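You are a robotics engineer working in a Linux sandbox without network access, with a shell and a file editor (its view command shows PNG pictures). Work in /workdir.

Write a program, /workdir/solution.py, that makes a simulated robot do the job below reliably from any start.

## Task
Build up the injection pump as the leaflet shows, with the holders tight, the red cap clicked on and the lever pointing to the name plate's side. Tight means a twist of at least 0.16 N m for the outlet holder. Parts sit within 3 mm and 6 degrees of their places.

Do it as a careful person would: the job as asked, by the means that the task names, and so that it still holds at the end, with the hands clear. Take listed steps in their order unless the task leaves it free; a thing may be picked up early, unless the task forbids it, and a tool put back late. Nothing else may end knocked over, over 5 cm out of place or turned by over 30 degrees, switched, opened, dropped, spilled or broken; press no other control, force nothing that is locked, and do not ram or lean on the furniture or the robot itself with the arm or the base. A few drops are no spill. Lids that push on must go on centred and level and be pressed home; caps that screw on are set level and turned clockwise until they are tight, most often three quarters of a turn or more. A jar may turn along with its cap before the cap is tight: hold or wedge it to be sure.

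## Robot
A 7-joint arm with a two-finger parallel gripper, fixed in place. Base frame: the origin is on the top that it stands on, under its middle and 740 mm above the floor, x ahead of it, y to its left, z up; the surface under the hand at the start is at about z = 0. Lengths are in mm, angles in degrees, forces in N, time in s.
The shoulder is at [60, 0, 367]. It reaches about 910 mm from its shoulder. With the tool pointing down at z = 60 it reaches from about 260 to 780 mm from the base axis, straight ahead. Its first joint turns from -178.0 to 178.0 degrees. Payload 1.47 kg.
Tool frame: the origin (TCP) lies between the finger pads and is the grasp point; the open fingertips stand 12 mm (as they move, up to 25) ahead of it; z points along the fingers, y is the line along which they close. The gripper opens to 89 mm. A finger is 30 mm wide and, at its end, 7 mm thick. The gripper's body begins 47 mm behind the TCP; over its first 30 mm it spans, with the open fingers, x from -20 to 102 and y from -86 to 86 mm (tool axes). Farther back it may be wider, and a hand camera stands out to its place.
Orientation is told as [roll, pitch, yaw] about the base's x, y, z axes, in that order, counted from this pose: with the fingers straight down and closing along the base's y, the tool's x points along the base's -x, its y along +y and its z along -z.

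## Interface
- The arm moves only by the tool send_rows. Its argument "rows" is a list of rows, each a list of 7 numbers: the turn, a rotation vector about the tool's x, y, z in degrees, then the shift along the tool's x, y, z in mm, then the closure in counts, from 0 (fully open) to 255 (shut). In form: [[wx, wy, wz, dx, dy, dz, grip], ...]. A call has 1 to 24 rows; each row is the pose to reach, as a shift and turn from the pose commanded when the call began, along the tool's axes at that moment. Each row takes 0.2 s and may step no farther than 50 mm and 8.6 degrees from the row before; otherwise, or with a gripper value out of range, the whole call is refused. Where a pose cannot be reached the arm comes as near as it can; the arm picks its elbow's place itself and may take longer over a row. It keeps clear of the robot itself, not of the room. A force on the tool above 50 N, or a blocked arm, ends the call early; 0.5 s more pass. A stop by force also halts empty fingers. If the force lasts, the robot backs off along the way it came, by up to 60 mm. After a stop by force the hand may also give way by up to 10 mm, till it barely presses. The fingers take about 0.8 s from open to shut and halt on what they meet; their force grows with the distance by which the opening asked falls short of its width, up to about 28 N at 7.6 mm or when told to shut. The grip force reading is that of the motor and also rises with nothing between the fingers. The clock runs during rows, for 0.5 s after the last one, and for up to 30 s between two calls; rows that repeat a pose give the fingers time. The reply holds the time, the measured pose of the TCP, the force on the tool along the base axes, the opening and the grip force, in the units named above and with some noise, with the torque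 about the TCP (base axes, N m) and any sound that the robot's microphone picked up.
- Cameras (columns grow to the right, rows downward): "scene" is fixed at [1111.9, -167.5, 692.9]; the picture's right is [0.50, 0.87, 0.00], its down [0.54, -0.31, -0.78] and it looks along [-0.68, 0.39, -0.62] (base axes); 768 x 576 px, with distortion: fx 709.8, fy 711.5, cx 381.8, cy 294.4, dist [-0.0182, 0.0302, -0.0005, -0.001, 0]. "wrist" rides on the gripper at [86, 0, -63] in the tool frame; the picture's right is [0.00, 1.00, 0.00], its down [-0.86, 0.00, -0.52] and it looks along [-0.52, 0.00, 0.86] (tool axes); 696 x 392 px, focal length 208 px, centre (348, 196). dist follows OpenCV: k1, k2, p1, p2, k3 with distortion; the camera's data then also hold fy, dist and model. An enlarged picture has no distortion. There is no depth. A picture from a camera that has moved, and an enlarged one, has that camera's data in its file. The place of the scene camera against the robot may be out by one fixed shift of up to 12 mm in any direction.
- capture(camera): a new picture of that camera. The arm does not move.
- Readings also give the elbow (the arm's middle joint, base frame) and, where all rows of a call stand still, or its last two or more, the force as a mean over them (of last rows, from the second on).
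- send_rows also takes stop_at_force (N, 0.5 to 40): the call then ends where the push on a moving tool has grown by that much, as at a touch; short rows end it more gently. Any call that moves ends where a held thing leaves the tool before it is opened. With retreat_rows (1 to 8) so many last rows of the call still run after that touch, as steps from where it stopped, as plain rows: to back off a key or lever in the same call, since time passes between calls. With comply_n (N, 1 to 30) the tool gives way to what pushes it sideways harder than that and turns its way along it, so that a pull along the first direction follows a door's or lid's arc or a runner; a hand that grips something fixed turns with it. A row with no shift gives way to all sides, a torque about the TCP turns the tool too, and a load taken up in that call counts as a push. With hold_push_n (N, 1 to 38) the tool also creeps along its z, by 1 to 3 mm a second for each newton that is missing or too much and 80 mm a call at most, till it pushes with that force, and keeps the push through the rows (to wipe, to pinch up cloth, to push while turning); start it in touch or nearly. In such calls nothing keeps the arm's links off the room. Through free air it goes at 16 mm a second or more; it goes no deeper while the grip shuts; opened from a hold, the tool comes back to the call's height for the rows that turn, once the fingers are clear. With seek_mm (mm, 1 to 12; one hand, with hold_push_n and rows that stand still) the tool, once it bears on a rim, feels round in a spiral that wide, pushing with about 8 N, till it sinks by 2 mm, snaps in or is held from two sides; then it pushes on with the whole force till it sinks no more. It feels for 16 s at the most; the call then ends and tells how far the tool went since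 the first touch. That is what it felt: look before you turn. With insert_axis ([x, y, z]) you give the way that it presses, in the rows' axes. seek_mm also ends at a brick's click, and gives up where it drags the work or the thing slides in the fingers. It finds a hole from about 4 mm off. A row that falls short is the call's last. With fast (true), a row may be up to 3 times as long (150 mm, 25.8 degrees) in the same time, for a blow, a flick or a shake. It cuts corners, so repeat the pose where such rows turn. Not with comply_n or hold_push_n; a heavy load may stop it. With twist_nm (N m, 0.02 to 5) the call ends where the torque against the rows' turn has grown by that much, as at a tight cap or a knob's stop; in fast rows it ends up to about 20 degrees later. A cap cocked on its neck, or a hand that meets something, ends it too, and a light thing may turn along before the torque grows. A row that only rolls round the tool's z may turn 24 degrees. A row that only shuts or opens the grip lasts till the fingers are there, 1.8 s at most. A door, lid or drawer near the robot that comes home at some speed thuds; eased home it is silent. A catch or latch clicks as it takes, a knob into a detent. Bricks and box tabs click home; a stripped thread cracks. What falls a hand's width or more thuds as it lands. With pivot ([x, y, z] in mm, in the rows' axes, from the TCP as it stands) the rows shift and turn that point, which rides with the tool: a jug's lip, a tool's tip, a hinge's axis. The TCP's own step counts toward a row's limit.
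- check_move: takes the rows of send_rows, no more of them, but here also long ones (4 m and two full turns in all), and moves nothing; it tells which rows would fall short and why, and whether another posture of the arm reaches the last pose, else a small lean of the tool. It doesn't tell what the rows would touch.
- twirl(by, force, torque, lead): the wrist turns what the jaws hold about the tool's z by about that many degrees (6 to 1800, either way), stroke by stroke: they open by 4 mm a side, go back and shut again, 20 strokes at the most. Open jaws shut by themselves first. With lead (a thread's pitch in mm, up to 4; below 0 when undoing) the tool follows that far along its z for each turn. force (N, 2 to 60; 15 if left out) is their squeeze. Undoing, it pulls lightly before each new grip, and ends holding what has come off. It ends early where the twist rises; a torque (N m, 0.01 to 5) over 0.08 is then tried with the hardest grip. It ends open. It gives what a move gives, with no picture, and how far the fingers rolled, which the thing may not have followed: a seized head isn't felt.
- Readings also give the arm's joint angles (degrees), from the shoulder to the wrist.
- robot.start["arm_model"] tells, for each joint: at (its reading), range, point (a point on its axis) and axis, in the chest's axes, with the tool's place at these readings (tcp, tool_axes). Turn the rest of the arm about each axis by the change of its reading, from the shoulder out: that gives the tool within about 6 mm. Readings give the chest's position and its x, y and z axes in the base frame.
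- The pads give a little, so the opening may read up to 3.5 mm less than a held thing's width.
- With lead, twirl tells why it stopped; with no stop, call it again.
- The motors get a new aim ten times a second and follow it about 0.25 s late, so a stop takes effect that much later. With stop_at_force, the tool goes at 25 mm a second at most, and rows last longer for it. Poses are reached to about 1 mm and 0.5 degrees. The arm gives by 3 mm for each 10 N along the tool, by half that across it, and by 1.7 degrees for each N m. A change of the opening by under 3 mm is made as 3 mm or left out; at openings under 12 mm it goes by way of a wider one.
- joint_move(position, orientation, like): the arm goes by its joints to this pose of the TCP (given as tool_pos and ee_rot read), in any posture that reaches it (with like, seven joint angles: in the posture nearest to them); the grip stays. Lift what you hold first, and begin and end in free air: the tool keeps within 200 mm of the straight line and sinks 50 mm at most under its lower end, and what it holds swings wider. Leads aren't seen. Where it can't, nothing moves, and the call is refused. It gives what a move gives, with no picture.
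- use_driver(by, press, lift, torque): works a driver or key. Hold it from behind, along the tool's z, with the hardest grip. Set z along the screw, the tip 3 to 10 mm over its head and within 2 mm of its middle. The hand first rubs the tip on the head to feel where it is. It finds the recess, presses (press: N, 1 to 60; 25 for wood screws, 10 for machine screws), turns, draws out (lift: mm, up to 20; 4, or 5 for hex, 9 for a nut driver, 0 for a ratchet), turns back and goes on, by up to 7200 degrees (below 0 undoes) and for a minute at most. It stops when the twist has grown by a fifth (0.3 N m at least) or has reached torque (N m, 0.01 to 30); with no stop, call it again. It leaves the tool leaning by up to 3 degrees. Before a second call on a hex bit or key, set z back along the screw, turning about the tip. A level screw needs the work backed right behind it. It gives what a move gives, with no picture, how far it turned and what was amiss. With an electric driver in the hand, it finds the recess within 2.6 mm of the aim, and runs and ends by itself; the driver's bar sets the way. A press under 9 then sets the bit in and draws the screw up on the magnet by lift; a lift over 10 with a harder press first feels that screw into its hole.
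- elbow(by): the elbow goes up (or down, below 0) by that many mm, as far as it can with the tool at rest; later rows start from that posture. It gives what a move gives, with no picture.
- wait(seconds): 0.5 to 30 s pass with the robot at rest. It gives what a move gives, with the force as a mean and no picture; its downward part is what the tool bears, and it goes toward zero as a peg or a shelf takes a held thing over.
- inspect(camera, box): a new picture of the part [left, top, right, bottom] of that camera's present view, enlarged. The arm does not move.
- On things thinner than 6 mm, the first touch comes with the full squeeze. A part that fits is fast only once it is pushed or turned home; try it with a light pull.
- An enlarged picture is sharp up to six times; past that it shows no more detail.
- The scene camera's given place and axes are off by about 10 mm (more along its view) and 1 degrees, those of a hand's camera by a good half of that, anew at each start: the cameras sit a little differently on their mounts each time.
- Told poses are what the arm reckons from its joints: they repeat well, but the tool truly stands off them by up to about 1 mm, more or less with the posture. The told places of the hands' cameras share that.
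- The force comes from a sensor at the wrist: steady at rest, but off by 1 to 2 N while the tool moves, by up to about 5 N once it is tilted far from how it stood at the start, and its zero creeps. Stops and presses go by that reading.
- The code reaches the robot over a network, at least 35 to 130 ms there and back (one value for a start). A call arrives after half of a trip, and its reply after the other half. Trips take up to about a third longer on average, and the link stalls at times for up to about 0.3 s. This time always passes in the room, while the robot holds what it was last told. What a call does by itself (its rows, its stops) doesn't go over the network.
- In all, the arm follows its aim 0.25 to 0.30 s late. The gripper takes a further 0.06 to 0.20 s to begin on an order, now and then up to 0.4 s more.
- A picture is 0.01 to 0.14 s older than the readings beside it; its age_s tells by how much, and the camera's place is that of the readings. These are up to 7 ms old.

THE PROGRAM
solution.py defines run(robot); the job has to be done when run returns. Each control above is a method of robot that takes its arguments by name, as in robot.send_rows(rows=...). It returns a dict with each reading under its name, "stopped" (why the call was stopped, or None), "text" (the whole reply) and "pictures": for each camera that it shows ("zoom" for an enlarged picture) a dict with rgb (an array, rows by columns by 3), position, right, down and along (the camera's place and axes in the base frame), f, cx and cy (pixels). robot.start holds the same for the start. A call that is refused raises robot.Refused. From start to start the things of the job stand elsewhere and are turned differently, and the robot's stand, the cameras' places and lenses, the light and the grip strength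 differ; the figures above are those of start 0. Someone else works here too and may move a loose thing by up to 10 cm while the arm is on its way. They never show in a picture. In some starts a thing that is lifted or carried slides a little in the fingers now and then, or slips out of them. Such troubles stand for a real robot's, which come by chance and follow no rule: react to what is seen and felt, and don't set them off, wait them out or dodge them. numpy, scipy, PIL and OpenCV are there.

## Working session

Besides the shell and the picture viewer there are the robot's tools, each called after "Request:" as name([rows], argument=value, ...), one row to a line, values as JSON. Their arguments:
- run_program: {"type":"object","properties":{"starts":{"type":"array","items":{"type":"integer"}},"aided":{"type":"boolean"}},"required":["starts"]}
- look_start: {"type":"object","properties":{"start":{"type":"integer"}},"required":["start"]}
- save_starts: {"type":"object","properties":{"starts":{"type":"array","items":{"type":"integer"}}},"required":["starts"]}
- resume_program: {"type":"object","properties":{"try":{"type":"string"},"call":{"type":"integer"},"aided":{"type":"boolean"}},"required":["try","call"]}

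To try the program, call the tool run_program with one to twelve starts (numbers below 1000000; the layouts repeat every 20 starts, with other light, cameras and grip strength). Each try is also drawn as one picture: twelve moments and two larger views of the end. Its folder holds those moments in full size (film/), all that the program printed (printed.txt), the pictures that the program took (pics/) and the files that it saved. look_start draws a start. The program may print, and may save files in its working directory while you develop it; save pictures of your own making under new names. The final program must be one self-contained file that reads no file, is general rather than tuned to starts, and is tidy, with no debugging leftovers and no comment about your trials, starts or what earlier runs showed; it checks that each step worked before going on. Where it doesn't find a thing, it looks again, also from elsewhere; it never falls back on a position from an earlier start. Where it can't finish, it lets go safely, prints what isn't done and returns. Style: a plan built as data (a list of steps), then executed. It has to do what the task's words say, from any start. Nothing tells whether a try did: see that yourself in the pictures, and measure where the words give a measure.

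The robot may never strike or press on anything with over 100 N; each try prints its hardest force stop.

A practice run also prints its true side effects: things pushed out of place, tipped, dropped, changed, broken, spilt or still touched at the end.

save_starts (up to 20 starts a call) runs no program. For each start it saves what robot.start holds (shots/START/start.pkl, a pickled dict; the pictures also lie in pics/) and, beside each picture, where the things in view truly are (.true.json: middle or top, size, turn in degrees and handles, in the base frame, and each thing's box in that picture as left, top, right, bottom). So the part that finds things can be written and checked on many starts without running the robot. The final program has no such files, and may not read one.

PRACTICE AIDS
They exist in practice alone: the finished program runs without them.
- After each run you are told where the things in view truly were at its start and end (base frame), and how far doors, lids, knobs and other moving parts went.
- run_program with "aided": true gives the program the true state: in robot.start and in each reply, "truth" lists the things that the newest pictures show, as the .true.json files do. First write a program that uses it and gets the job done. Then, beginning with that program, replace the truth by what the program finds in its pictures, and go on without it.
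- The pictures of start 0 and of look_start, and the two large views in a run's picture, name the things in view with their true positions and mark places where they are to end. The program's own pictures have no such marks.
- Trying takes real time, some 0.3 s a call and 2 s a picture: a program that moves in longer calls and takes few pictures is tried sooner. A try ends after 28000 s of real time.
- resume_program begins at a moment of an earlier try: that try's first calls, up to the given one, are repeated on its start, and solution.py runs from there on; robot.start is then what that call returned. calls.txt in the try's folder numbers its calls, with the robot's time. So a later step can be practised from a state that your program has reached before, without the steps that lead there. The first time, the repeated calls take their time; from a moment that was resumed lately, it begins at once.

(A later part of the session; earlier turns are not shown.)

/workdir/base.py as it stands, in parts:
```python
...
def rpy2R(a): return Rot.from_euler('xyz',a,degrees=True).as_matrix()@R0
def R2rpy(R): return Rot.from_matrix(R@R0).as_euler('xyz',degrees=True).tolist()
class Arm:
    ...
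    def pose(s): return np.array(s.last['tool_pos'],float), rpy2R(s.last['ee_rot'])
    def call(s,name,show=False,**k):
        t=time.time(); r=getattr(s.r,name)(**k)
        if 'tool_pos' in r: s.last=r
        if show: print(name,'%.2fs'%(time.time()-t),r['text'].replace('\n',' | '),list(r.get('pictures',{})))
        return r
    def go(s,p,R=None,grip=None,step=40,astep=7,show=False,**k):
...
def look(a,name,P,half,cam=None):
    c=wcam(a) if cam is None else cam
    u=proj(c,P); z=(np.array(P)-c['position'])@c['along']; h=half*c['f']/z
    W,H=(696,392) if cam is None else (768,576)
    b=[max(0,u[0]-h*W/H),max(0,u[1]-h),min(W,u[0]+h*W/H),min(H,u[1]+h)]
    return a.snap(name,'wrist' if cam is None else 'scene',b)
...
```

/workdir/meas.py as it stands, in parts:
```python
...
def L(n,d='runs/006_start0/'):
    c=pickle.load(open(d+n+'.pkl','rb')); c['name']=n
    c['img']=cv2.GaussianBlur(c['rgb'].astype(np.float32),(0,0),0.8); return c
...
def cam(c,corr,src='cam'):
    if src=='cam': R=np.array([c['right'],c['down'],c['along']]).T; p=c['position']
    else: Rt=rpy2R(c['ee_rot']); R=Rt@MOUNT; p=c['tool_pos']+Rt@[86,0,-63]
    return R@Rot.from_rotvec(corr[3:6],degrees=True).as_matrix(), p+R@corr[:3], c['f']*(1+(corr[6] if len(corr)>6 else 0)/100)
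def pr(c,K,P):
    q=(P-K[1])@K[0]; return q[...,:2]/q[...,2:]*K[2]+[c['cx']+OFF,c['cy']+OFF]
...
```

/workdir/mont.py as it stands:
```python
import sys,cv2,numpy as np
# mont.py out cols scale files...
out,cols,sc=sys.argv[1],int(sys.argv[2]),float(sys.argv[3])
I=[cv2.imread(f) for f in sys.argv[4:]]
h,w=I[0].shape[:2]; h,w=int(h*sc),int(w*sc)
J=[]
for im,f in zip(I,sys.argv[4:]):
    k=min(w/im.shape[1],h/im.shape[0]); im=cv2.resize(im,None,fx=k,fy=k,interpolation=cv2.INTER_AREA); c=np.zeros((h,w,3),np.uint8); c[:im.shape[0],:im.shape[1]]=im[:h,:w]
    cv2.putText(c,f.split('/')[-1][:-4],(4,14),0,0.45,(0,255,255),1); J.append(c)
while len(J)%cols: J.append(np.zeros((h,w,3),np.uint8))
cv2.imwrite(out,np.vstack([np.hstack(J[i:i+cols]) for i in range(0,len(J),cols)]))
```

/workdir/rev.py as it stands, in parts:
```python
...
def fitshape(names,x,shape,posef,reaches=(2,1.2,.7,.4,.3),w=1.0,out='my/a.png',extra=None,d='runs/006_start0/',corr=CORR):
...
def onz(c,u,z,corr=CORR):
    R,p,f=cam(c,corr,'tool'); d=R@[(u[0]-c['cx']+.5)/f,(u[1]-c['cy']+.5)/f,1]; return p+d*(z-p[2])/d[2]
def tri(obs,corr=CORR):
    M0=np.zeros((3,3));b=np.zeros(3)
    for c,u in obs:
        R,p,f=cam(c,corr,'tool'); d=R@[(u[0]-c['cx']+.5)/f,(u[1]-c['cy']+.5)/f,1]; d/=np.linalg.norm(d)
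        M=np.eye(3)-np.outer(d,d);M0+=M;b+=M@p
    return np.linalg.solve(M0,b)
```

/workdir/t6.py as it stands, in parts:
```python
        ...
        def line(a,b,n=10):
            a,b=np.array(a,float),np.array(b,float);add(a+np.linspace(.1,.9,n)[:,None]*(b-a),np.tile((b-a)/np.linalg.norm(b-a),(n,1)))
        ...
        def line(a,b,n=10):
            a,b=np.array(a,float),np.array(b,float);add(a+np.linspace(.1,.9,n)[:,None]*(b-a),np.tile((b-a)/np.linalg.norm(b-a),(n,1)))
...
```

View /workdir/my/a.png

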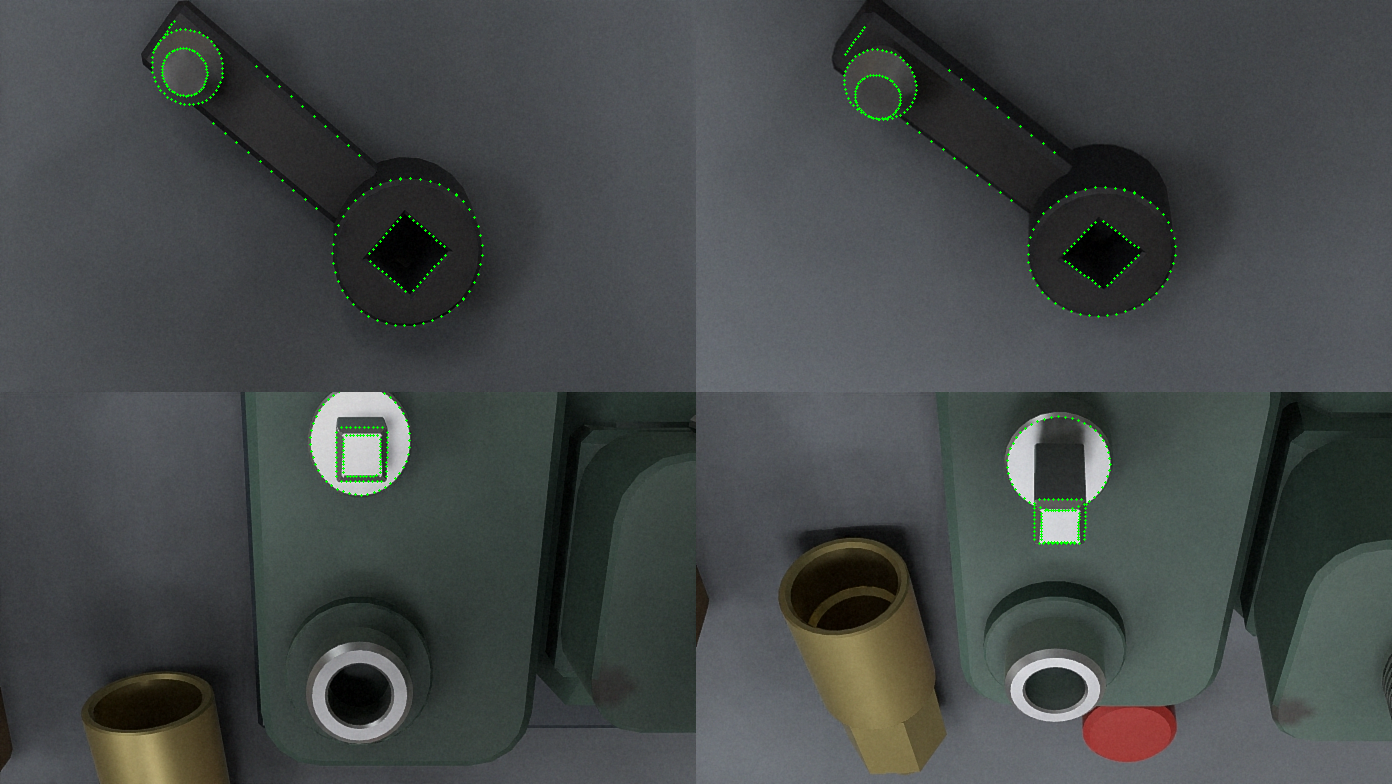

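```bash
cd /workdir
cat > t7.py <<'E'
from rev import *
D='runs/005_start0/'
a,b,c=L('v1_all',D),L('v4_all',D),L('v3_all',D); O=np.array([340.4,325,0])
for n,u,z in [('plate',(201,134),6),('plate',(547,135),6),('top',(274,240),94),('top',(400,265),94),('top',(400,204),94),('top',(521,235),94),('gov',(196,200),66),('gov',(272,220),66),('gov',(235,168),66),('gov',(240,273),66),('end',(566,215),66),('end',(545,193),66),('end',(540,254),66),('pulley',(582,210),60),('cover',(400,191),88),('body',(400,172),48)]:
    print(n,onz(a,u,z)-O)
print(tri([(a,(300,199)),(b,(300,216))])-O, tri([(a,(213,148)),(b,(203,120))])-O, tri([(a,(535,148)),(b,(553,121))])-O)
print('body',tri([(a,(290,172)),(b,(288,166))])-O,'plate',tri([(a,(201,134)),(b,(188,101))])-O)
for u in [(116,51),(490,52)]: print('plate',onz(c,u,6)-O)
print('body',onz(c,(290,106),48)-O)
def S(s):
    c=pickle.load(open(f'shots/{s}/start.pkl','rb'))['pictures']['scene'];return c
def sz(c,u,z):
    K=np.array([[c['f'],0,c['cx']],[0,c['fy'],c['cy']],[0,0,1]]);q=cv2.undistortPoints(np.array([[u]],float),K,c['dist'])[0,0]
    d=c['along']+q[0]*c['right']+q[1]*c['down'];return np.round(c['position']+d*(z-c['position'][2])/d[2])
c=S(0)
print('plate0',[sz(c,u,100) for u in [(42,170),(70,245),(289,188),(228,125)]],'post',sz(c,(212,140),100),'base',sz(c,(146,203),108))
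print('leaf0',[sz(c,u,0) for u in [(433,204),(602,321),(683,280)]],[sz(c,u,265) for u in [(507,47),(714,132)]])
print('leafB',[sz(c,u,0) for u in [(305,119),(402,198),(445,185)]])
print('table',[sz(c,u,0) for u in [(99,268),(236,574),(318,574),(766,387),(766,310),(45,153)]])
print('gear',[sz(c,u,6) for u in [(303,220),(350,205)]],sz(c,(315,162),97),sz(c,(283,138),97))
c=S(18);print('plate18',[sz(c,u,100) for u in [(117,98),(132,195),(378,149)]],'post',sz(c,(299,78),100),'base',sz(c,(220,146),108))
c=S(19);print('plate19',[sz(c,u,100) for u in [(51,181),(246,240),(322,128)]],'post',sz(c,(290,140),100),'base',sz(c,(146,174),108))
c=S(3);print('plate3',[sz(c,u,100) for u in [(65,315),(207,262),(100,197)]],'post',sz(c,(12,242),100),'base',sz(c,(133,248),108))
c=S(13);print('plate13',[sz(c,u,100) for u in [(110,169),(155,260),(325,199)]],'post',sz(c,(254,133),100),'base',sz(c,(205,211),108))
print('table13',[sz(c,u,0) for u in [(70,104),(692,357),(278,574)]])
E
python3 t7.py
```

```text
plate [153.347 -56.819   6.   ]
plate [-130.222  -56.361    6.   ]
top [87.284  1.744 94.   ]
top [-3.373 20.779 94.   ]
top [  0.541 -23.497  94.   ]
top [-86.448  -1.916  94.   ]
gov [146.714 -18.927  66.   ]
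gov [91.834 -3.98  66.   ]
gov [115.098 -41.34   66.   ]
gov [121.372  39.812  66.   ]
end [-130.449   -7.859   66.   ]
end [-110.019  -24.109   66.   ]
end [-119.274   23.407   66.   ]
pulley [-145.116   -9.956   60.   ]
cover [  0.292 -30.636  88.   ]
body [ -5.163 -35.306  48.   ]
[ 68.686 -25.     86.911] [143.777 -46.857  10.609] [-120.723  -47.184   11.011]
body [ 78.47  -35.062  46.958] plate [153.812 -56.392   2.575]
plate [-128.009   57.465    6.   ]
plate [153.655  57.425   6.   ]
body [ 4.278 35.424 48.   ]
plate0 [array([-130., -128.,  100.]), array([ 131., -133.,  100.]), array([141., 216., 100.]), array([-139.,  214.,  100.])] post [-93. 165. 100.] base [ 83.  -5. 108.]
leaf0 [array([166., 490.,   0.]), array([576., 525.,   0.]), array([566., 712.,   0.])] [array([154., 638., 265.]), array([562., 677., 265.])]
leafB [array([-292.,  441.,   -0.]), array([119., 451.,   0.]), array([118., 550.,   0.])]
table [array([ 60., -99.,   0.]), array([687., -99.,   0.]), array([730., -24.,   0.]), array([790., 621.,   0.]), array([683., 762.,   0.]), array([-414., -103.,    0.])]
gear [array([104., 252.,   6.]), array([100., 349.,   6.])] [ 75. 296.  97.] [-40. 285.  97.]
plate18 [array([-170., -139.,  100.]), array([ 111., -149.,  100.]), array([122., 207., 100.])] post [-131.  158.  100.] base [ 44. -12. 108.]
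plate19 [array([ 153., -120.,  100.]), array([145., 225., 100.]), array([-129.,  215.,  100.])] post [-80. 180. 100.] base [ 88.  15. 108.]
plate3 [array([-103., -105.,  100.]), array([ 161., -118.,  100.]), array([120., 257., 100.])] post [-87. 193. 100.] base [ 75.   5. 108.]
plate13 [array([-200., -107.,  100.]), array([  81., -108.,  100.]), array([ 96., 239., 100.])] post [-156.  196.  100.] base [ 17.  17. 108.]
table13 [array([-590., -115.,    0.]), array([703., 684.,   0.]), array([ 683., -147.,    0.])]
```

```bash
cd /workdir
cat > t8.py <<'E'
from meas import *
import itertools
def boxes(w):
    t=np.sqrt(55**2-(w/2-9)**2)-29.7;h=w/2;B=[]
    for s in (-1,1):
        for x,y0,y1,z0,z1 in [(15,h,h+7,t-14,t),(15,h,h+13,t-38,t-14),(14,h,h+22,t-48,t-34),(12,h,h+36,t-62,t-46),(12,20,54+.42*w,-88,t-56)]:
            B.append(((-x,x),(s*y0,s*y1),(z0,z1)))
    B+=[((-22,22),(-52,52),(-77,-47)),((-38,38),(-52,52),(-150,-77)),((-60,-30),(-19,19),(-130,-88)),((72,108),(-20,20),(-100,-58)),((30,85),(-10,10),(-145,-90)),((-40,40),(-60,60),(-180,-150))]
    return B
I=[]
for n,d in [('g0',0),('g192',0),('side',0),('g128',0)]:
    c=L(n,'runs/004_start0/');K=cam(c,np.zeros(6),'cam');R=rpy2R(c['ee_rot']);im=cv2.convertScaleAbs(c['rgb'][:,:,::-1],alpha=1.8)
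    w=c['grip_width'];t=np.sqrt(55**2-(w/2-9)**2)-29.7
    if n=='g0':
        u=pr(c,K,np.array([[-15,-w/2,t],[-15,w/2,t]])@R.T+c['tool_pos']);print(u); off=np.array([[192*1.5,289*1.5],[344*1.5,289*1.5]]).mean(0)-u.mean(0);off=off/c['f'];print(off)
    for b in boxes(w):
        P=np.array(list(itertools.product(*b)),float);u=pr(c,K,P@R.T+c['tool_pos'])+off*c['f']
        for i,j in itertools.combinations(range(8),2):
            if bin(i^j).count('1')==1: cv2.line(im,tuple(np.int32(u[i])),tuple(np.int32(u[j])),(0,255,0),1)
    I.append(im)
cv2.imwrite('my/a.png',np.vstack([np.hstack(I[:2]),np.hstack(I[2:4])]))
E
python3 t8.py
```

```text
[[282.132 432.394]
 [502.336 431.744]]
[0.005 0.001]
```

View /workdir/my/a.png

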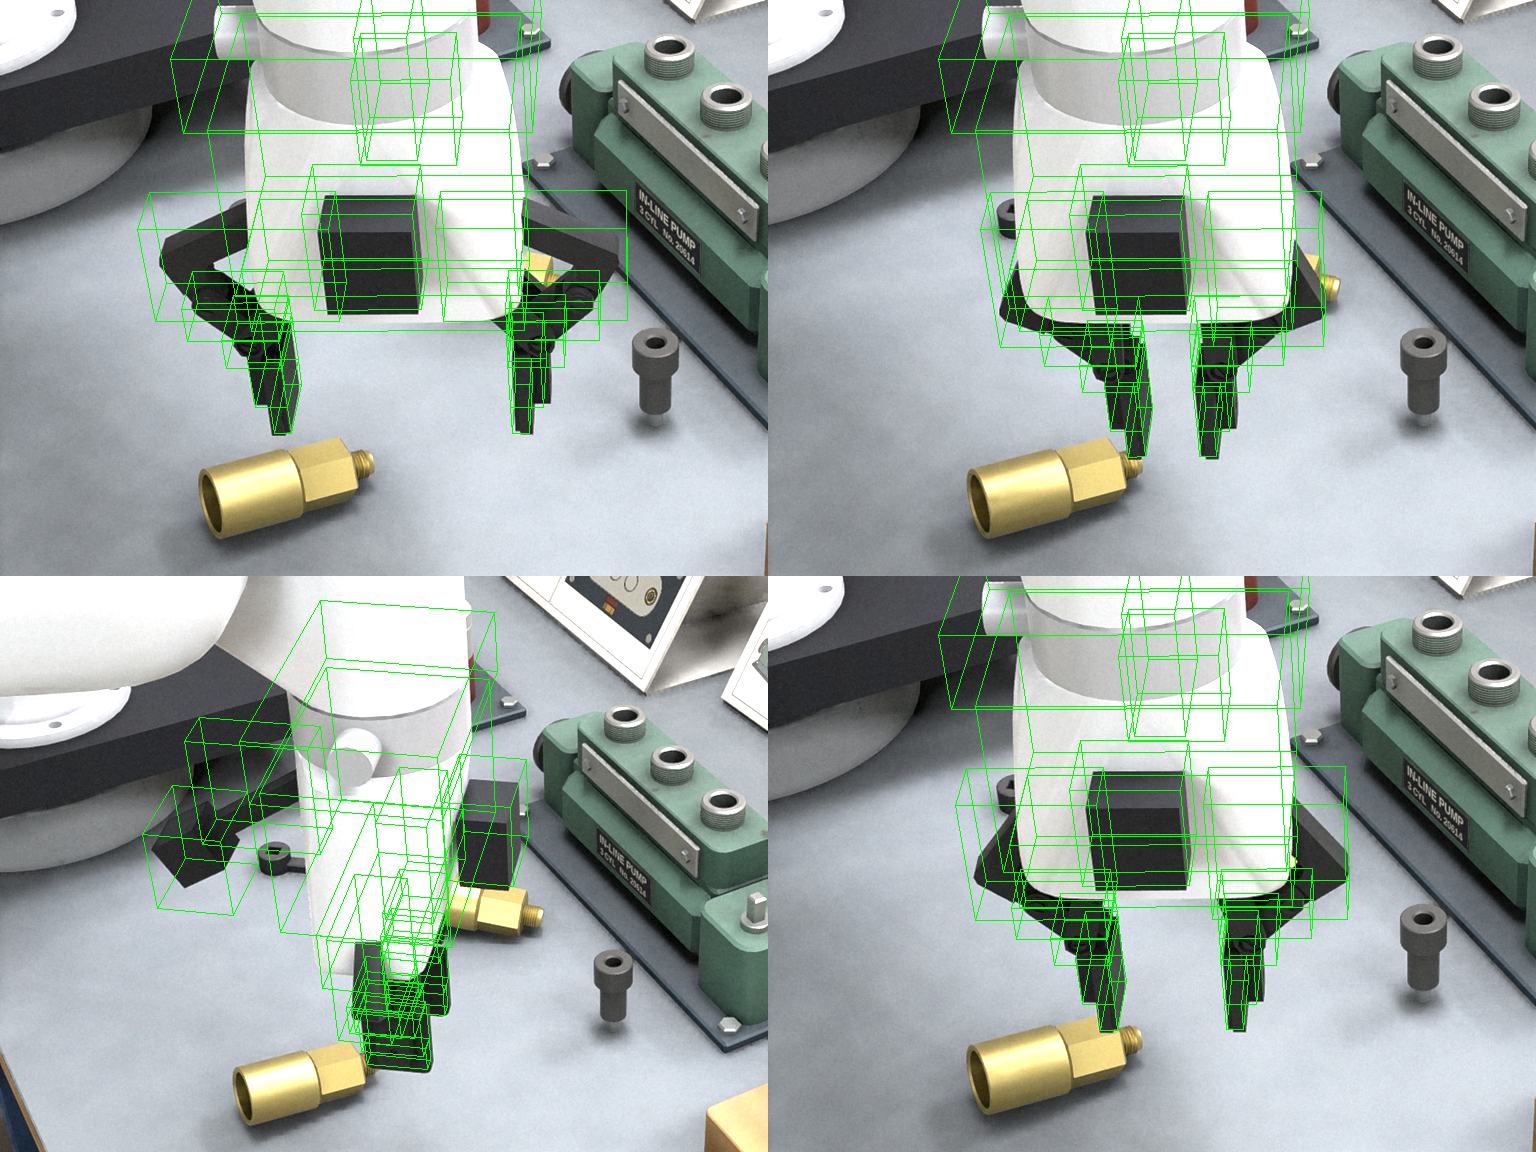

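```bash
cd /workdir; cat >> base.py <<'E'
def tip(w): return np.sqrt(55**2-(w/2-9)**2)-29.7
def cnt(w): return float(np.clip(255*(1-w/88.9),0,255))
def brief(r): return '%s t%.0f p%s F%s T%s w%.1f g%.0f %s'%(r['stopped'],r['time'],r['tool_pos'],r['contact_force'],r['torque'],r['grip_width'],r['grasp_force'],[l for l in r['text'].split('\n') if not l.split(':')[0] in ('time','tool_pos','ee_rot','contact_force','torque','grip_width','grasp_force','joint angles','elbow','chest position','chest axes',"joints allow a turn about the tool's z of",'mean force')])
def jm(a,p,R,like=None):
    k={} if like is None else dict(like=like)
    a.call('joint_move',position=list(map(float,p)),orientation=R2rpy(R),**k); a.call('wait',seconds=0.5); print('jm',a.last['joint angles'])
def ori(yaw,pitch): return Rot.from_euler('z',yaw,degrees=True).as_matrix()@rpy2R([0,pitch,0])
E
cat base.py > solution.py; cat >> solution.py <<'E'
def run(robot):
    a=Arm(robot); Z=np.array([0,0,1.]); sc=robot.start['pictures']['scene']
    def pick(p,R,w,name):
        a.go(a.pose()[0],grip=cnt(w+10))
        jm(a,p+70*Z,R); a.go(p+10*Z,R); a.go(p,R); r=a.go(p,R,grip=cnt(w-9)); print(name,'grip',brief(r))
        r=a.go(p+[0,0,200-p[2]],R); print(name,'lift',brief(r)); return r
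    def place(p,R,w,name,h,seat):
        jm(a,p+(h+25)*Z,R); a.go(p+(h+4)*Z,R); a.go(p+(h+4)*Z,R); a.call('wait',seconds=0.5)
        look(a,name+'_hover',np.array(seat)+(h+10)*Z,40)
        r=a.go(p-3*Z,R,step=2.5,stop_at_force=10); print(name,'in',np.round(p,1),brief(r))
        r=a.go(a.pose()[0],grip=cnt(w+10)); print(name,'open',brief(r))
        a.go(a.pose()[0]+50*Z); a.call('wait',seconds=0.5);look(a,name+'_done',np.array(seat)+10*Z,40)
    R=ori(60,0);P=np.array([398.5,325,0])
    pick(np.array([610.1,71.1,39.5+tip(23)]),R,23,'ele'); place(P+(108+tip(23))*Z,R,23,'ele',38,P+106*Z)
    pick(np.array([590.5,324.7,48+tip(23)]),R,23,'val'); place(P+(122.5+tip(23))*Z,R,23,'val',9,P+120*Z)
    pick(np.array([590.2,274.6,52+tip(16)]),R,16,'spr'); place(P+(138.5+tip(16))*Z,R,16,'spr',11,P+132*Z)
    H=Rot.from_euler('zyz',[0,96.6,89.4],degrees=True).as_matrix(); o=np.array([407.07,4.04,21.0])
    R=ori(-90.6,-45); g=o+H@[0,0,30]; p=g-R@[0,0,tip(34)-7]
    pick(p,R,34,'hol')
    Rp=H.T@R; pp=H.T@(p-o); print(Rp,pp)
    d=-Rp[:,2]; Y=Rot.from_euler('z',np.radians(-100)-np.arctan2(d[1],d[0])).as_matrix()
    place(P+94*Z+Y@pp,Y@Rp,34,'hol',61,P+110*Z)
    look(a,'hol_scene',P+140*Z,70,sc)
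E
```

```text
(no output)
```

Request:
run_program(starts=[0])

```text
start 0: the program ran to its end; ended at 89 s after 73 calls; force stops 0; side effects: none; picture: runs/007_start0/film.png
truly, at the start (base frame, mm): pumping element middle [610.0, 71.0, 26.0], turned 35.0 degrees; delivery valve middle [590.0, 325.0, 53.0], turned 0.0 degrees; delivery spring middle [590.0, 275.0, 57.0], turned 0.0 degrees; pumping element middle [754.0, 206.0, 26.0], turned 20.0 degrees; delivery valve middle [640.0, 325.0, 53.0], turned 0.0 degrees; delivery spring middle [640.0, 275.0, 57.0], turned 0.0 degrees; pumping element middle [441.0, 223.0, 26.0], turned -107.0 degrees; delivery valve middle [690.0, 325.0, 53.0], turned 0.0 degrees; delivery spring middle [690.0, 275.0, 57.0], turned 0.0 degrees; dipstick middle [751.0, 393.0, 8.0], turned -147.0 degrees; speed lever middle [194.0, 123.0, 8.0], turned 140.0 degrees; outlet holder middle [407.0, 44.0, 17.0], turned 89.0 degrees; outlet holder middle [311.0, 201.0, 17.0], turned 50.0 degrees; outlet holder middle [518.0, 408.0, 17.0], turned 94.0 degrees; breather cap middle [443.0, 427.0, 10.0], turned -33.0 degrees; pump parts block middle [640.0, 300.0, 27.0], turned 0.0 degrees
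truly, at the end (base frame, mm): pumping element middle [398.0, 325.0, 95.0], turned 32.0 degrees; delivery valve middle [398.0, 325.0, 128.0], turned -1.0 degrees; delivery spring middle [398.0, 324.0, 144.0], turned 1.0 degrees; pumping element middle [754.0, 206.0, 26.0], turned 20.0 degrees; delivery valve middle [640.0, 325.0, 53.0], turned 0.0 degrees; delivery spring middle [640.0, 275.0, 57.0], turned 0.0 degrees; pumping element middle [441.0, 223.0, 26.0], turned -107.0 degrees; delivery valve middle [690.0, 325.0, 53.0], turned 0.0 degrees; delivery spring middle [690.0, 275.0, 57.0], turned 0.0 degrees; dipstick middle [751.0, 393.0, 8.0], turned -147.0 degrees; speed lever middle [194.0, 123.0, 8.0], turned 140.0 degrees; outlet holder middle [341.0, 489.0, 17.0], turned 36.0 degrees; outlet holder middle [311.0, 201.0, 17.0], turned 50.0 degrees; outlet holder middle [518.0, 408.0, 17.0], turned 94.0 degrees; breather cap middle [443.0, 427.0, 10.0], turned -33.0 degrees; pump parts block middle [640.0, 300.0, 27.0], turned 0.0 degrees
opped in row 18: the force on the tool changed by as much as was asked; the commanded pose now lies on the row's line, as far along as the tool got"]
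ele open None t25 p[398.4, 324.4, 135.3] F[-0.3, 0.2, 0.4] T[-0.04, -0.05, 0.0] w33.2 g0 []
jm [65.7, 53.4, -47.2, 86.2, 43.0, 59.6, 127.8]
val grip None t34 p[589.9, 324.4, 72.0] F[-0.4, -0.1, 0.2] T[-0.03, -0.01, 0.01] w22.8 g21 []
val lift None t36 p[591.3, 324.5, 200.2] F[0.0, 0.1, -0.6] T[-0.03, 0.0, 0.01] w22.8 g28 []
jm [107.4, 29.2, -66.1, 125.9, 37.2, 47.7, 137.4]
val in [398.5 325.  147.7] stopped in row 6: the force on the tool changed by as much as was asked; the commanded pose now lies on the row's line, as far along as the tool got t43 p[398.6, 324.2, 154.5] F[-1.1, -0.5, 0.9] T[-0.03, -0.03, 0.01] w22.8 g28 ["stopped in row 6: the force on the tool changed by as much as was asked; the commanded pose now lies on the row's line, as far along as the tool got"]
val open None t44 p[399.4, 325.3, 154.3] F[-0.1, 0.0, 0.2] T[0.0, -0.03, 0.01] w32.9 g0 []
jm [62.9, 47.3, -44.9, 94.1, 39.2, 55.4, 124.0]
spr grip None t53 p[590.3, 274.2, 77.5] F[-0.3, 0.2, 0.1] T[-0.03, -0.06, 0.0] w16.0 g20 []
spr lift None t54 p[589.4, 274.8, 200.6] F[-0.1, 0.3, 0.2] T[-0.04, -0.02, 0.0] w16.0 g20 []
jm [109.9, 27.3, -69.3, 125.4, 34.2, 49.6, 139.3]
spr in [398.5 325.  163.8] None t62 p[398.4, 325.0, 163.3] F[-2.0, -0.8, 5.1] T[-0.01, -0.03, 0.0] w16.0 g21 []
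spr open None t64 p[398.4, 324.9, 163.2] F[-0.4, 0.0, 0.5] T[0.0, -0.06, 0.01] w26.0 g0 []
jm [14.0, 24.4, 14.3, 134.3, -52.0, 62.0, -19.0]
hol grip None t75 p[407.6, 46.0, 30.0] F[0.4, 0.9, 0.2] T[-0.09, -0.04, 0.07] w33.6 g23 []
hol lift None t77 p[407.4, 45.8, 201.1] F[-0.1, 0.9, -2.3] T[-0.08, -0.03, 0.06] w33.6 g22 []
[[ 6.21147780e-01 -6.04910985e-17  7.83693457e-01]
 [-2.76041077e-16 -1.00000000e+00  1.18736592e-16]
 [ 7.83693457e-01 -3.36229766e-16 -6.21147780e-01]] [-1.38831856e+01  2.02151427e-14  4.10036773e+01]
jm [123.8, -47.6, -87.7, 153.6, 44.2, -8.6, -104.1]
hol in [396.1 311.3 135. ] stopped in row 3: the force on the tool changed by as much as was asked; the commanded pose now lies on the row's line, as far along as the tool got t86 p[395.7, 310.8, 200.1] F[-0.2, -0.9, 0.3] T[-0.11, -0.01, 0.0] w33.6 g23 ["stopped in row 3: the force on the tool changed by as much as was asked; the commanded pose now lies on the row's line, as far along as the tool got"]
hol open None t87 p[395.9, 311.2, 200.1] F[0.1, -0.4, 0.7] T[-0.09, -0.02, -0.01] w44.5 g0 []
```

```bash
cd /workdir; d=runs/007_start0; head -5 $d/printed.txt | cut -c1-250; python3 mont.py my/a.png 3 0.72 $d/ele_hover.png $d/ele_done.png $d/val_hover.png $d/val_done.png $d/spr_hover.png $d/spr_done.png $d/hol_hover.png $d/hol_done.png $d/hol_scene.png; ls $d/film
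```

```text
jm [53.0, 46.8, -53.2, 105.1, 46.7, 53.2, 98.0]
ele grip None t11 p[610.9, 70.8, 65.3] F[-0.4, 0.1, 0.0] T[-0.02, -0.07, 0.0] w22.8 g23 []
ele lift None t13 p[609.5, 71.5, 200.3] F[0.2, 0.4, -1.2] T[-0.04, 0.02, 0.0] w22.8 g24 []
jm [109.5, 27.8, -68.9, 125.3, 35.1, 49.5, 138.5]
ele in [398.5 325.  133.2] stopped in row 18: the force on the tool changed by as much as was asked; the commanded pose now lies on the row's line, as far along as the tool got t24 p[398.4, 324.3, 135.3] F[-0.9, 0.2, 0.6] T[-0.05, -0.03, 0.01] w22.8 
00_0s.png
01_7s.png
02_19s.png
03_24s.png
04_36s.png
05_41s.png
06_52s.png
07_57s.png
08_71s.png
09_77s.png
10_88s.png
11_89s.png
```

View /workdir/my/a.png

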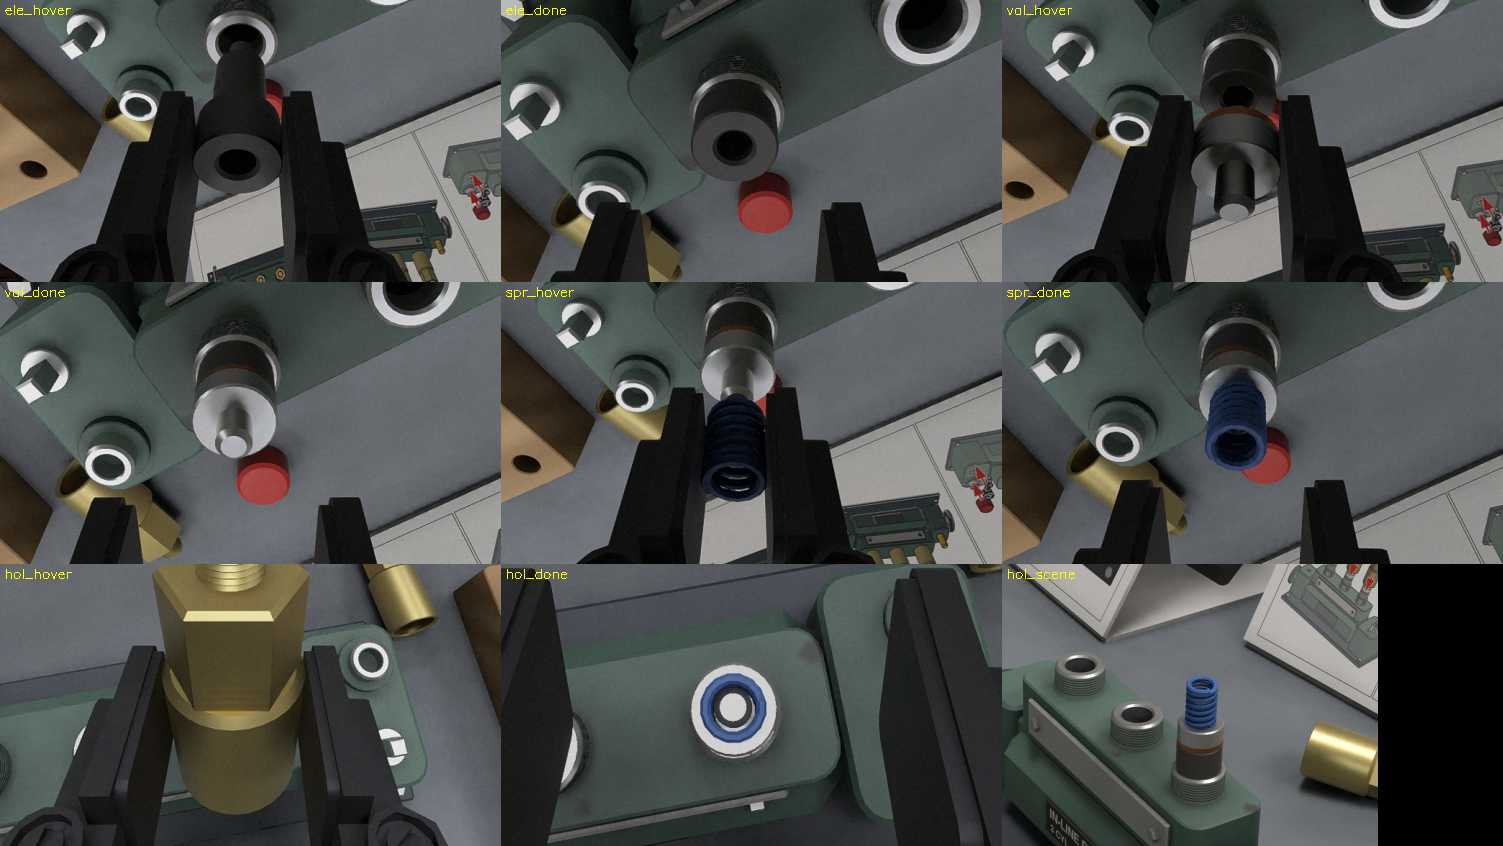

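```bash
cd /workdir; d=runs/007_start0; python3 mont.py my/a.png 2 1 $d/film/09_77s.png $d/film/10_88s.png; tail -22 $d/calls.txt | tr '\n' ';'; python3 -c "
import cv2;print(cv2.imread('$d/film/09_77s.png').shape)"
```

```text
52 64.9 s send_rows;53 65.9 s wait;54 66.0 s inspect;55 67.1 s send_rows;56 71.0 s joint_move;57 72.1 s wait;58 73.0 s send_rows;59 74.0 s send_rows;60 75.3 s send_rows;61 77.0 s send_rows;62 80.3 s joint_move;63 81.4 s wait;64 82.2 s send_rows;65 83.0 s send_rows;66 84.0 s wait;67 84.1 s inspect;68 85.5 s send_rows;69 86.7 s send_rows;70 87.8 s send_rows;71 88.9 s wait;72 89.0 s inspect;73 89.2 s inspect;(400, 640, 3)
```

View /workdir/my/a.png

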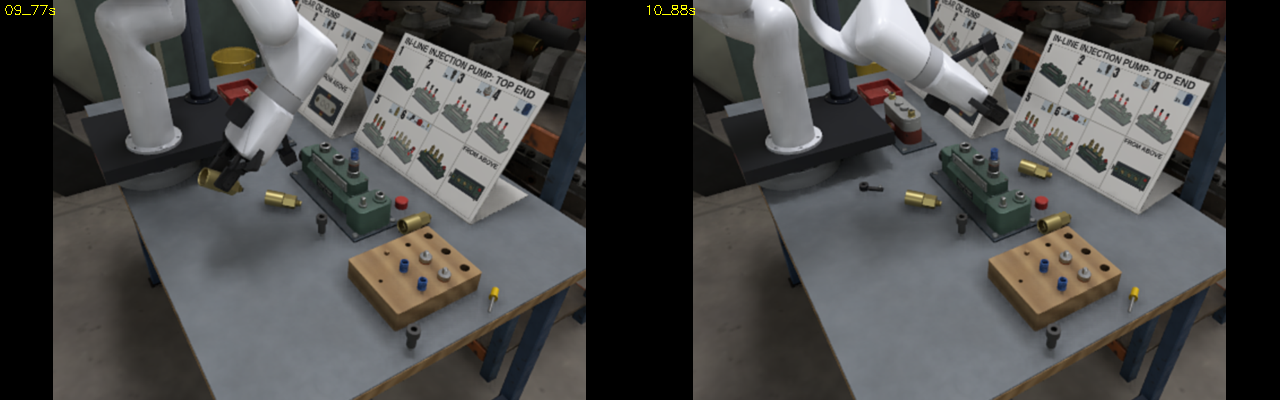

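```bash
cd /workdir; cat base.py > solution.py; cat >> solution.py <<'E'
def run(robot):
    a=Arm(robot); Z=np.array([0,0,1.]); sc=robot.start['pictures']['scene']
    H=Rot.from_euler('zyz',[0,96.6,89.4],degrees=True).as_matrix(); o=np.array([407.07,4.04,21.0])
    jm(a,[407,40,120],ori(89.4,0),[10,10,0,140,0,30,100])
    for i,(pitch,zg,depth,roll) in enumerate([(0,30,13,0),(0,44,13,0),(45,38,11,0),(45,30,11,0),(0,58,10,0),(45,56,10,0),(45,56,10,25)]):
        R=Rot.from_rotvec(H[:,2]*roll,degrees=True).as_matrix()@ori(89.4,pitch); g=o+H@[0,0,zg]; p=g-R@[0,0,tip(34)-depth]
        low=min((p+R@[x,y,tip(34)])[2] for x in (-15,15) for y in (-29,29))
        if low<1.5: p[2]+=1.5-low
        a.go(p+50*Z,R,grip=cnt(44)); a.go(p+8*Z,R); a.go(p,R); a.go(p,R,grip=255); r=a.call('wait',seconds=0.5); print(i,'low',round(low,1),brief(r)); F0=np.array(r['contact_force']);T0=np.array(r['torque'])
        look(a,'a%d'%i,g,45)
        a.go(p+30*Z,R); r=a.call('wait',seconds=2); print(i,brief(r))
        look(a,'b%d'%i,g+30*Z,45)
        a.go(p,R,step=5,stop_at_force=8); a.go(a.pose()[0],grip=cnt(44)); a.go(p+50*Z,R)
E
```

```text
(no output)
```

Request:
run_program(starts=[0])

```text
start 0: the program ran to its end; ended at 102 s after 86 calls; force stops 0; side effects: none; picture: runs/008_start0/film.png
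truly, at the start (base frame, mm): pumping element middle [610.0, 71.0, 26.0], turned 35.0 degrees; delivery valve middle [590.0, 325.0, 53.0], turned 0.0 degrees; delivery spring middle [590.0, 275.0, 57.0], turned 0.0 degrees; pumping element middle [754.0, 206.0, 26.0], turned 20.0 degrees; delivery valve middle [640.0, 325.0, 53.0], turned 0.0 degrees; delivery spring middle [640.0, 275.0, 57.0], turned 0.0 degrees; pumping element middle [441.0, 223.0, 26.0], turned -107.0 degrees; delivery valve middle [690.0, 325.0, 53.0], turned 0.0 degrees; delivery spring middle [690.0, 275.0, 57.0], turned 0.0 degrees; dipstick middle [751.0, 393.0, 8.0], turned -147.0 degrees; speed lever middle [194.0, 123.0, 8.0], turned 140.0 degrees; outlet holder middle [407.0, 44.0, 17.0], turned 89.0 degrees; outlet holder middle [311.0, 201.0, 17.0], turned 50.0 degrees; outlet holder middle [518.0, 408.0, 17.0], turned 94.0 degrees; breather cap middle [443.0, 427.0, 10.0], turned -33.0 degrees; pump parts block middle [640.0, 300.0, 27.0], turned 0.0 degrees
truly, at the end (base frame, mm): pumping element middle [610.0, 71.0, 26.0], turned 35.0 degrees; delivery valve middle [590.0, 325.0, 53.0], turned 0.0 degrees; delivery spring middle [590.0, 275.0, 57.0], turned 0.0 degrees; pumping element middle [754.0, 206.0, 26.0], turned 20.0 degrees; delivery valve middle [640.0, 325.0, 53.0], turned 0.0 degrees; delivery spring middle [640.0, 275.0, 57.0], turned 0.0 degrees; pumping element middle [441.0, 223.0, 26.0], turned -107.0 degrees; delivery valve middle [690.0, 325.0, 53.0], turned 0.0 degrees; delivery spring middle [690.0, 275.0, 57.0], turned 0.0 degrees; dipstick middle [751.0, 393.0, 8.0], turned -147.0 degrees; speed lever middle [194.0, 123.0, 8.0], turned 140.0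 degrees; outlet holder middle [400.0, 43.0, 17.0], turned 87.0 degrees; outlet holder middle [518.0, 408.0, 17.0], turned 94.0 degrees; breather cap middle [443.0, 427.0, 10.0], turned -33.0 degrees; pump parts block middle [640.0, 300.0, 27.0], turned 0.0 degrees; pump nut middle [55.0, 300.0, 90.0], turned 0.0 degrees
jm [19.7, 4.3, -12.6, 153.8, 2.9, 22.1, 95.0]
0 low 4.6 None t12 p[407.6, 33.5, 29.0] F[-0.7, 0.7, 0.4] T[0.01, -0.02, 0.0] w33.2 g28 []
0 None t16 p[406.9, 33.9, 59.6] F[-0.1, 0.0, -2.2] T[-0.04, -0.02, 0.01] w33.2 g28 []
1 low 2.9 None t25 p[407.7, 47.3, 27.5] F[0.4, 0.1, 0.2] T[-0.01, -0.06, 0.01] w33.2 g28 []
1 None t28 p[407.9, 47.6, 58.0] F[0.0, 0.2, -2.1] T[-0.01, 0.01, 0.01] w33.2 g27 []
2 low -1.8 None t39 p[407.0, 52.1, 28.5] F[-0.7, 0.2, -0.1] T[-0.1, -0.02, 0.04] w33.6 g28 []
2 None t43 p[407.2, 50.7, 59.7] F[0.1, 0.9, -2.2] T[-0.07, 0.01, 0.04] w33.6 g28 []
3 low -0.8 None t52 p[407.9, 44.0, 30.4] F[0.2, 0.7, 2.4] T[-0.07, -0.05, 0.06] w33.6 g28 []
3 None t56 p[407.0, 42.6, 58.4] F[-0.1, 1.0, -2.3] T[-0.1, -0.02, 0.06] w33.6 g28 []
4 low 4.3 None t66 p[407.7, 62.9, 28.8] F[0.0, 0.1, 0.2] T[0.02, -0.01, 0.0] w30.8 g28 []
4 None t70 p[407.5, 61.9, 59.4] F[-0.1, 0.2, -2.3] T[0.0, -0.02, 0.0] w30.8 g28 []
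5 low -3.1 None t80 p[408.0, 70.6, 29.9] F[-0.5, 1.2, 0.3] T[-0.03, -0.05, 0.09] w31.2 g28 []
5 None t84 p[407.5, 69.5, 58.9] F[-0.3, 0.7, -2.3] T[-0.01, -0.05, 0.08] w31.2 g28 []
6 low -13.7 None t94 p[413.0, 70.1, 40.1] F[0.8, 0.5, 0.2] T[-0.03, -0.1, 0.15] w27.6 g28 []
6 None t98 p[412.5, 69.6, 68.2] F[0.0, 0.7, -2.2] T[0.06, -0.07, 0.09] w26.8 g28 []
```

```bash
cd /workdir; d=runs/008_start0; python3 mont.py my/a.png 4 0.55 $(for i in 0 1 2 3 4 5 6; do echo $d/a$i.png $d/b$i.png; done)
```

```text
(no output)
```

View /workdir/my/a.png

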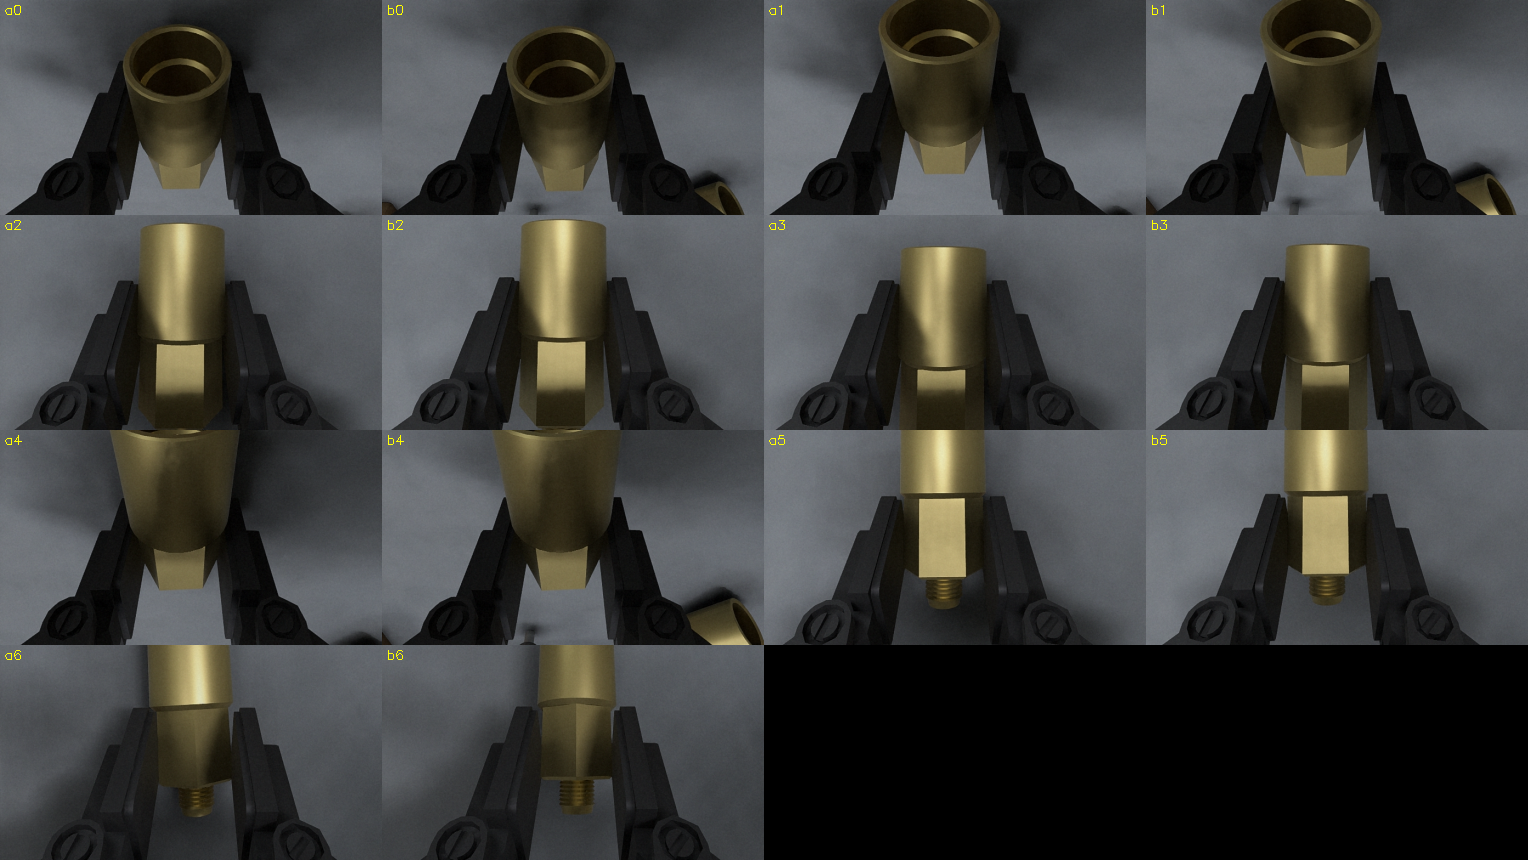

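```bash
cd /workdir; cat > t9.py <<'E'
from rev import *
prof=[(14.85,0),(16.3,0),(16.8,.5),(16.8,39),(14.8,41),(13,41),(13,68),(6.9,68),(6.9,77),(5.5,77),(5.5,79),(4.5,80),(0,80),(0,50),(12,50),(12,16),(13.85,15),(13.85,1),(14.85,0)]
import io,contextlib
x=np.array([407.07,4.04,21.0,96.6,89.4])
for i in range(6):
    for n,dz in (('a',0),('b',30)):
        y=x+[0,0,dz,0,0]
        with contextlib.redirect_stdout(io.StringIO()):
            y=fitshape([n+str(i)],y,lambda x:prof,lying,extra=lambda P:(P[:,2]<41.1)|(np.hypot(P[:,0],P[:,1])<8),reaches=(3,2,1.5,1,.7,.4),d='runs/008_start0/',w=1)[:5]
        print(n,i,y)
        if n=='a': x=y
E
python3 t9.py
cat base.py > solution.py; cat >> solution.py <<'E'
def run(robot):
    a=Arm(robot); Z=np.array([0,0,1.]); sc=robot.start['pictures']['scene']
    def pick(p,R,w,name,like=None):
        a.go(a.pose()[0],grip=cnt(w+10))
        jm(a,p+70*Z,R,like); a.go(p+10*Z,R); a.go(p,R); a.go(p,R); r=a.go(p,R,grip=255); print(name,'grip',brief(r))
        r=a.go(p+[0,0,200-p[2]],R); print(name,'lift',brief(r)); return r
    def place(p,R,w,name,h,seat,like=None,F=10,rel=True):
        jm(a,p+(h+25)*Z,R,like); a.go(p+(h+4)*Z,R); a.go(p+(h+4)*Z,R); a.call('wait',seconds=0.5)
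        look(a,name+'_hover',np.array(seat)+(h+10)*Z,40)
        r=a.go(p-3*Z,R,step=3,stop_at_force=F,comply_n=2); print(name,'in',np.round(p,1),brief(r))
        if not rel: return
        r=a.go(a.pose()[0],grip=cnt(w+10)); print(name,'open',brief(r))
        a.go(a.pose()[0]+50*Z); a.call('wait',seconds=0.5);look(a,name+'_done',np.array(seat)+10*Z,40)
    R=ori(60,0);P=np.array([398.5,325,0])
    pick(np.array([610.1,71.1,39.5+tip(23)]),R,23,'ele'); place(P+(108+tip(23))*Z,R,23,'ele',38,P+106*Z)
    pick(np.array([590.5,324.7,48+tip(23)]),R,23,'val'); place(P+(122.5+tip(23))*Z,R,23,'val',9,P+120*Z)
    pick(np.array([590.2,274.6,52+tip(16)]),R,16,'spr'); place(P+(138.5+tip(16))*Z,R,16,'spr',11,P+132*Z)
    H=Rot.from_euler('zyz',[0,96.6,89.4],degrees=True).as_matrix(); o=np.array([407.07,4.04,21.0])
    R=ori(89.4,45); g=o+H@[0,0,54]; p=g-R@[0,0,tip(31)-10]; p[2]+=1.5-min((p+R@[x,0,tip(31)])[2] for x in (-15,15))
    pick(p,R,31,'hol')
    Rp=H.T@R; pp=H.T@(p-o); 
    d=-Rp[:,2]; Y=Rot.from_euler('z',np.radians(-100)-np.arctan2(d[1],d[0])).as_matrix()
    place(P+94*Z+Y@pp,Y@Rp,31,'hol',61,P+110*Z)
    look(a,'hol_scene',P+140*Z,70,sc)
    jm(a,P+230*Z,ori(100,0),[40,10,0,120,0,60,120]); a.call('wait',seconds=0.5); look(a,'hol_top',P+160*Z,40)
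    a.go(P+(155+tip(30))*Z,ori(100,0),step=4,stop_at_force=8)
    for i in range(5):
        r=a.call('twirl',by=360,force=25,torque=0.25,lead=1.5); print(brief(r),r['ee_rot'],r['joint angles'])
        look(a,'tw%d'%i,P+130*Z,60,sc)
        if 'twist' in r['text'] and r['stopped']: break
E
```

```text
a 0 [407.475   3.461  21.637  96.552  89.264]
b 0 [406.813   3.841  52.294  96.637  89.23 ]
a 1 [407.798   3.009  21.259  96.42   89.762]
b 1 [408.009   3.351  51.699  96.371  89.789]
a 2 [406.5     4.655  21.103  96.32   88.684]
b 2 [406.753   3.353  51.882  95.791  88.794]
a 3 [407.621   4.649  21.275  96.13   88.821]
b 3 [406.784   3.201  49.55   96.556  88.863]
a 4 [407.347   3.972  21.517  96.109  89.316]
b 4 [407.29    3.53   50.928  95.057  89.433]
a 5 [408.118   2.758  21.392  95.429  89.982]
b 5 [407.588   1.708  49.35   94.807  89.869]
```

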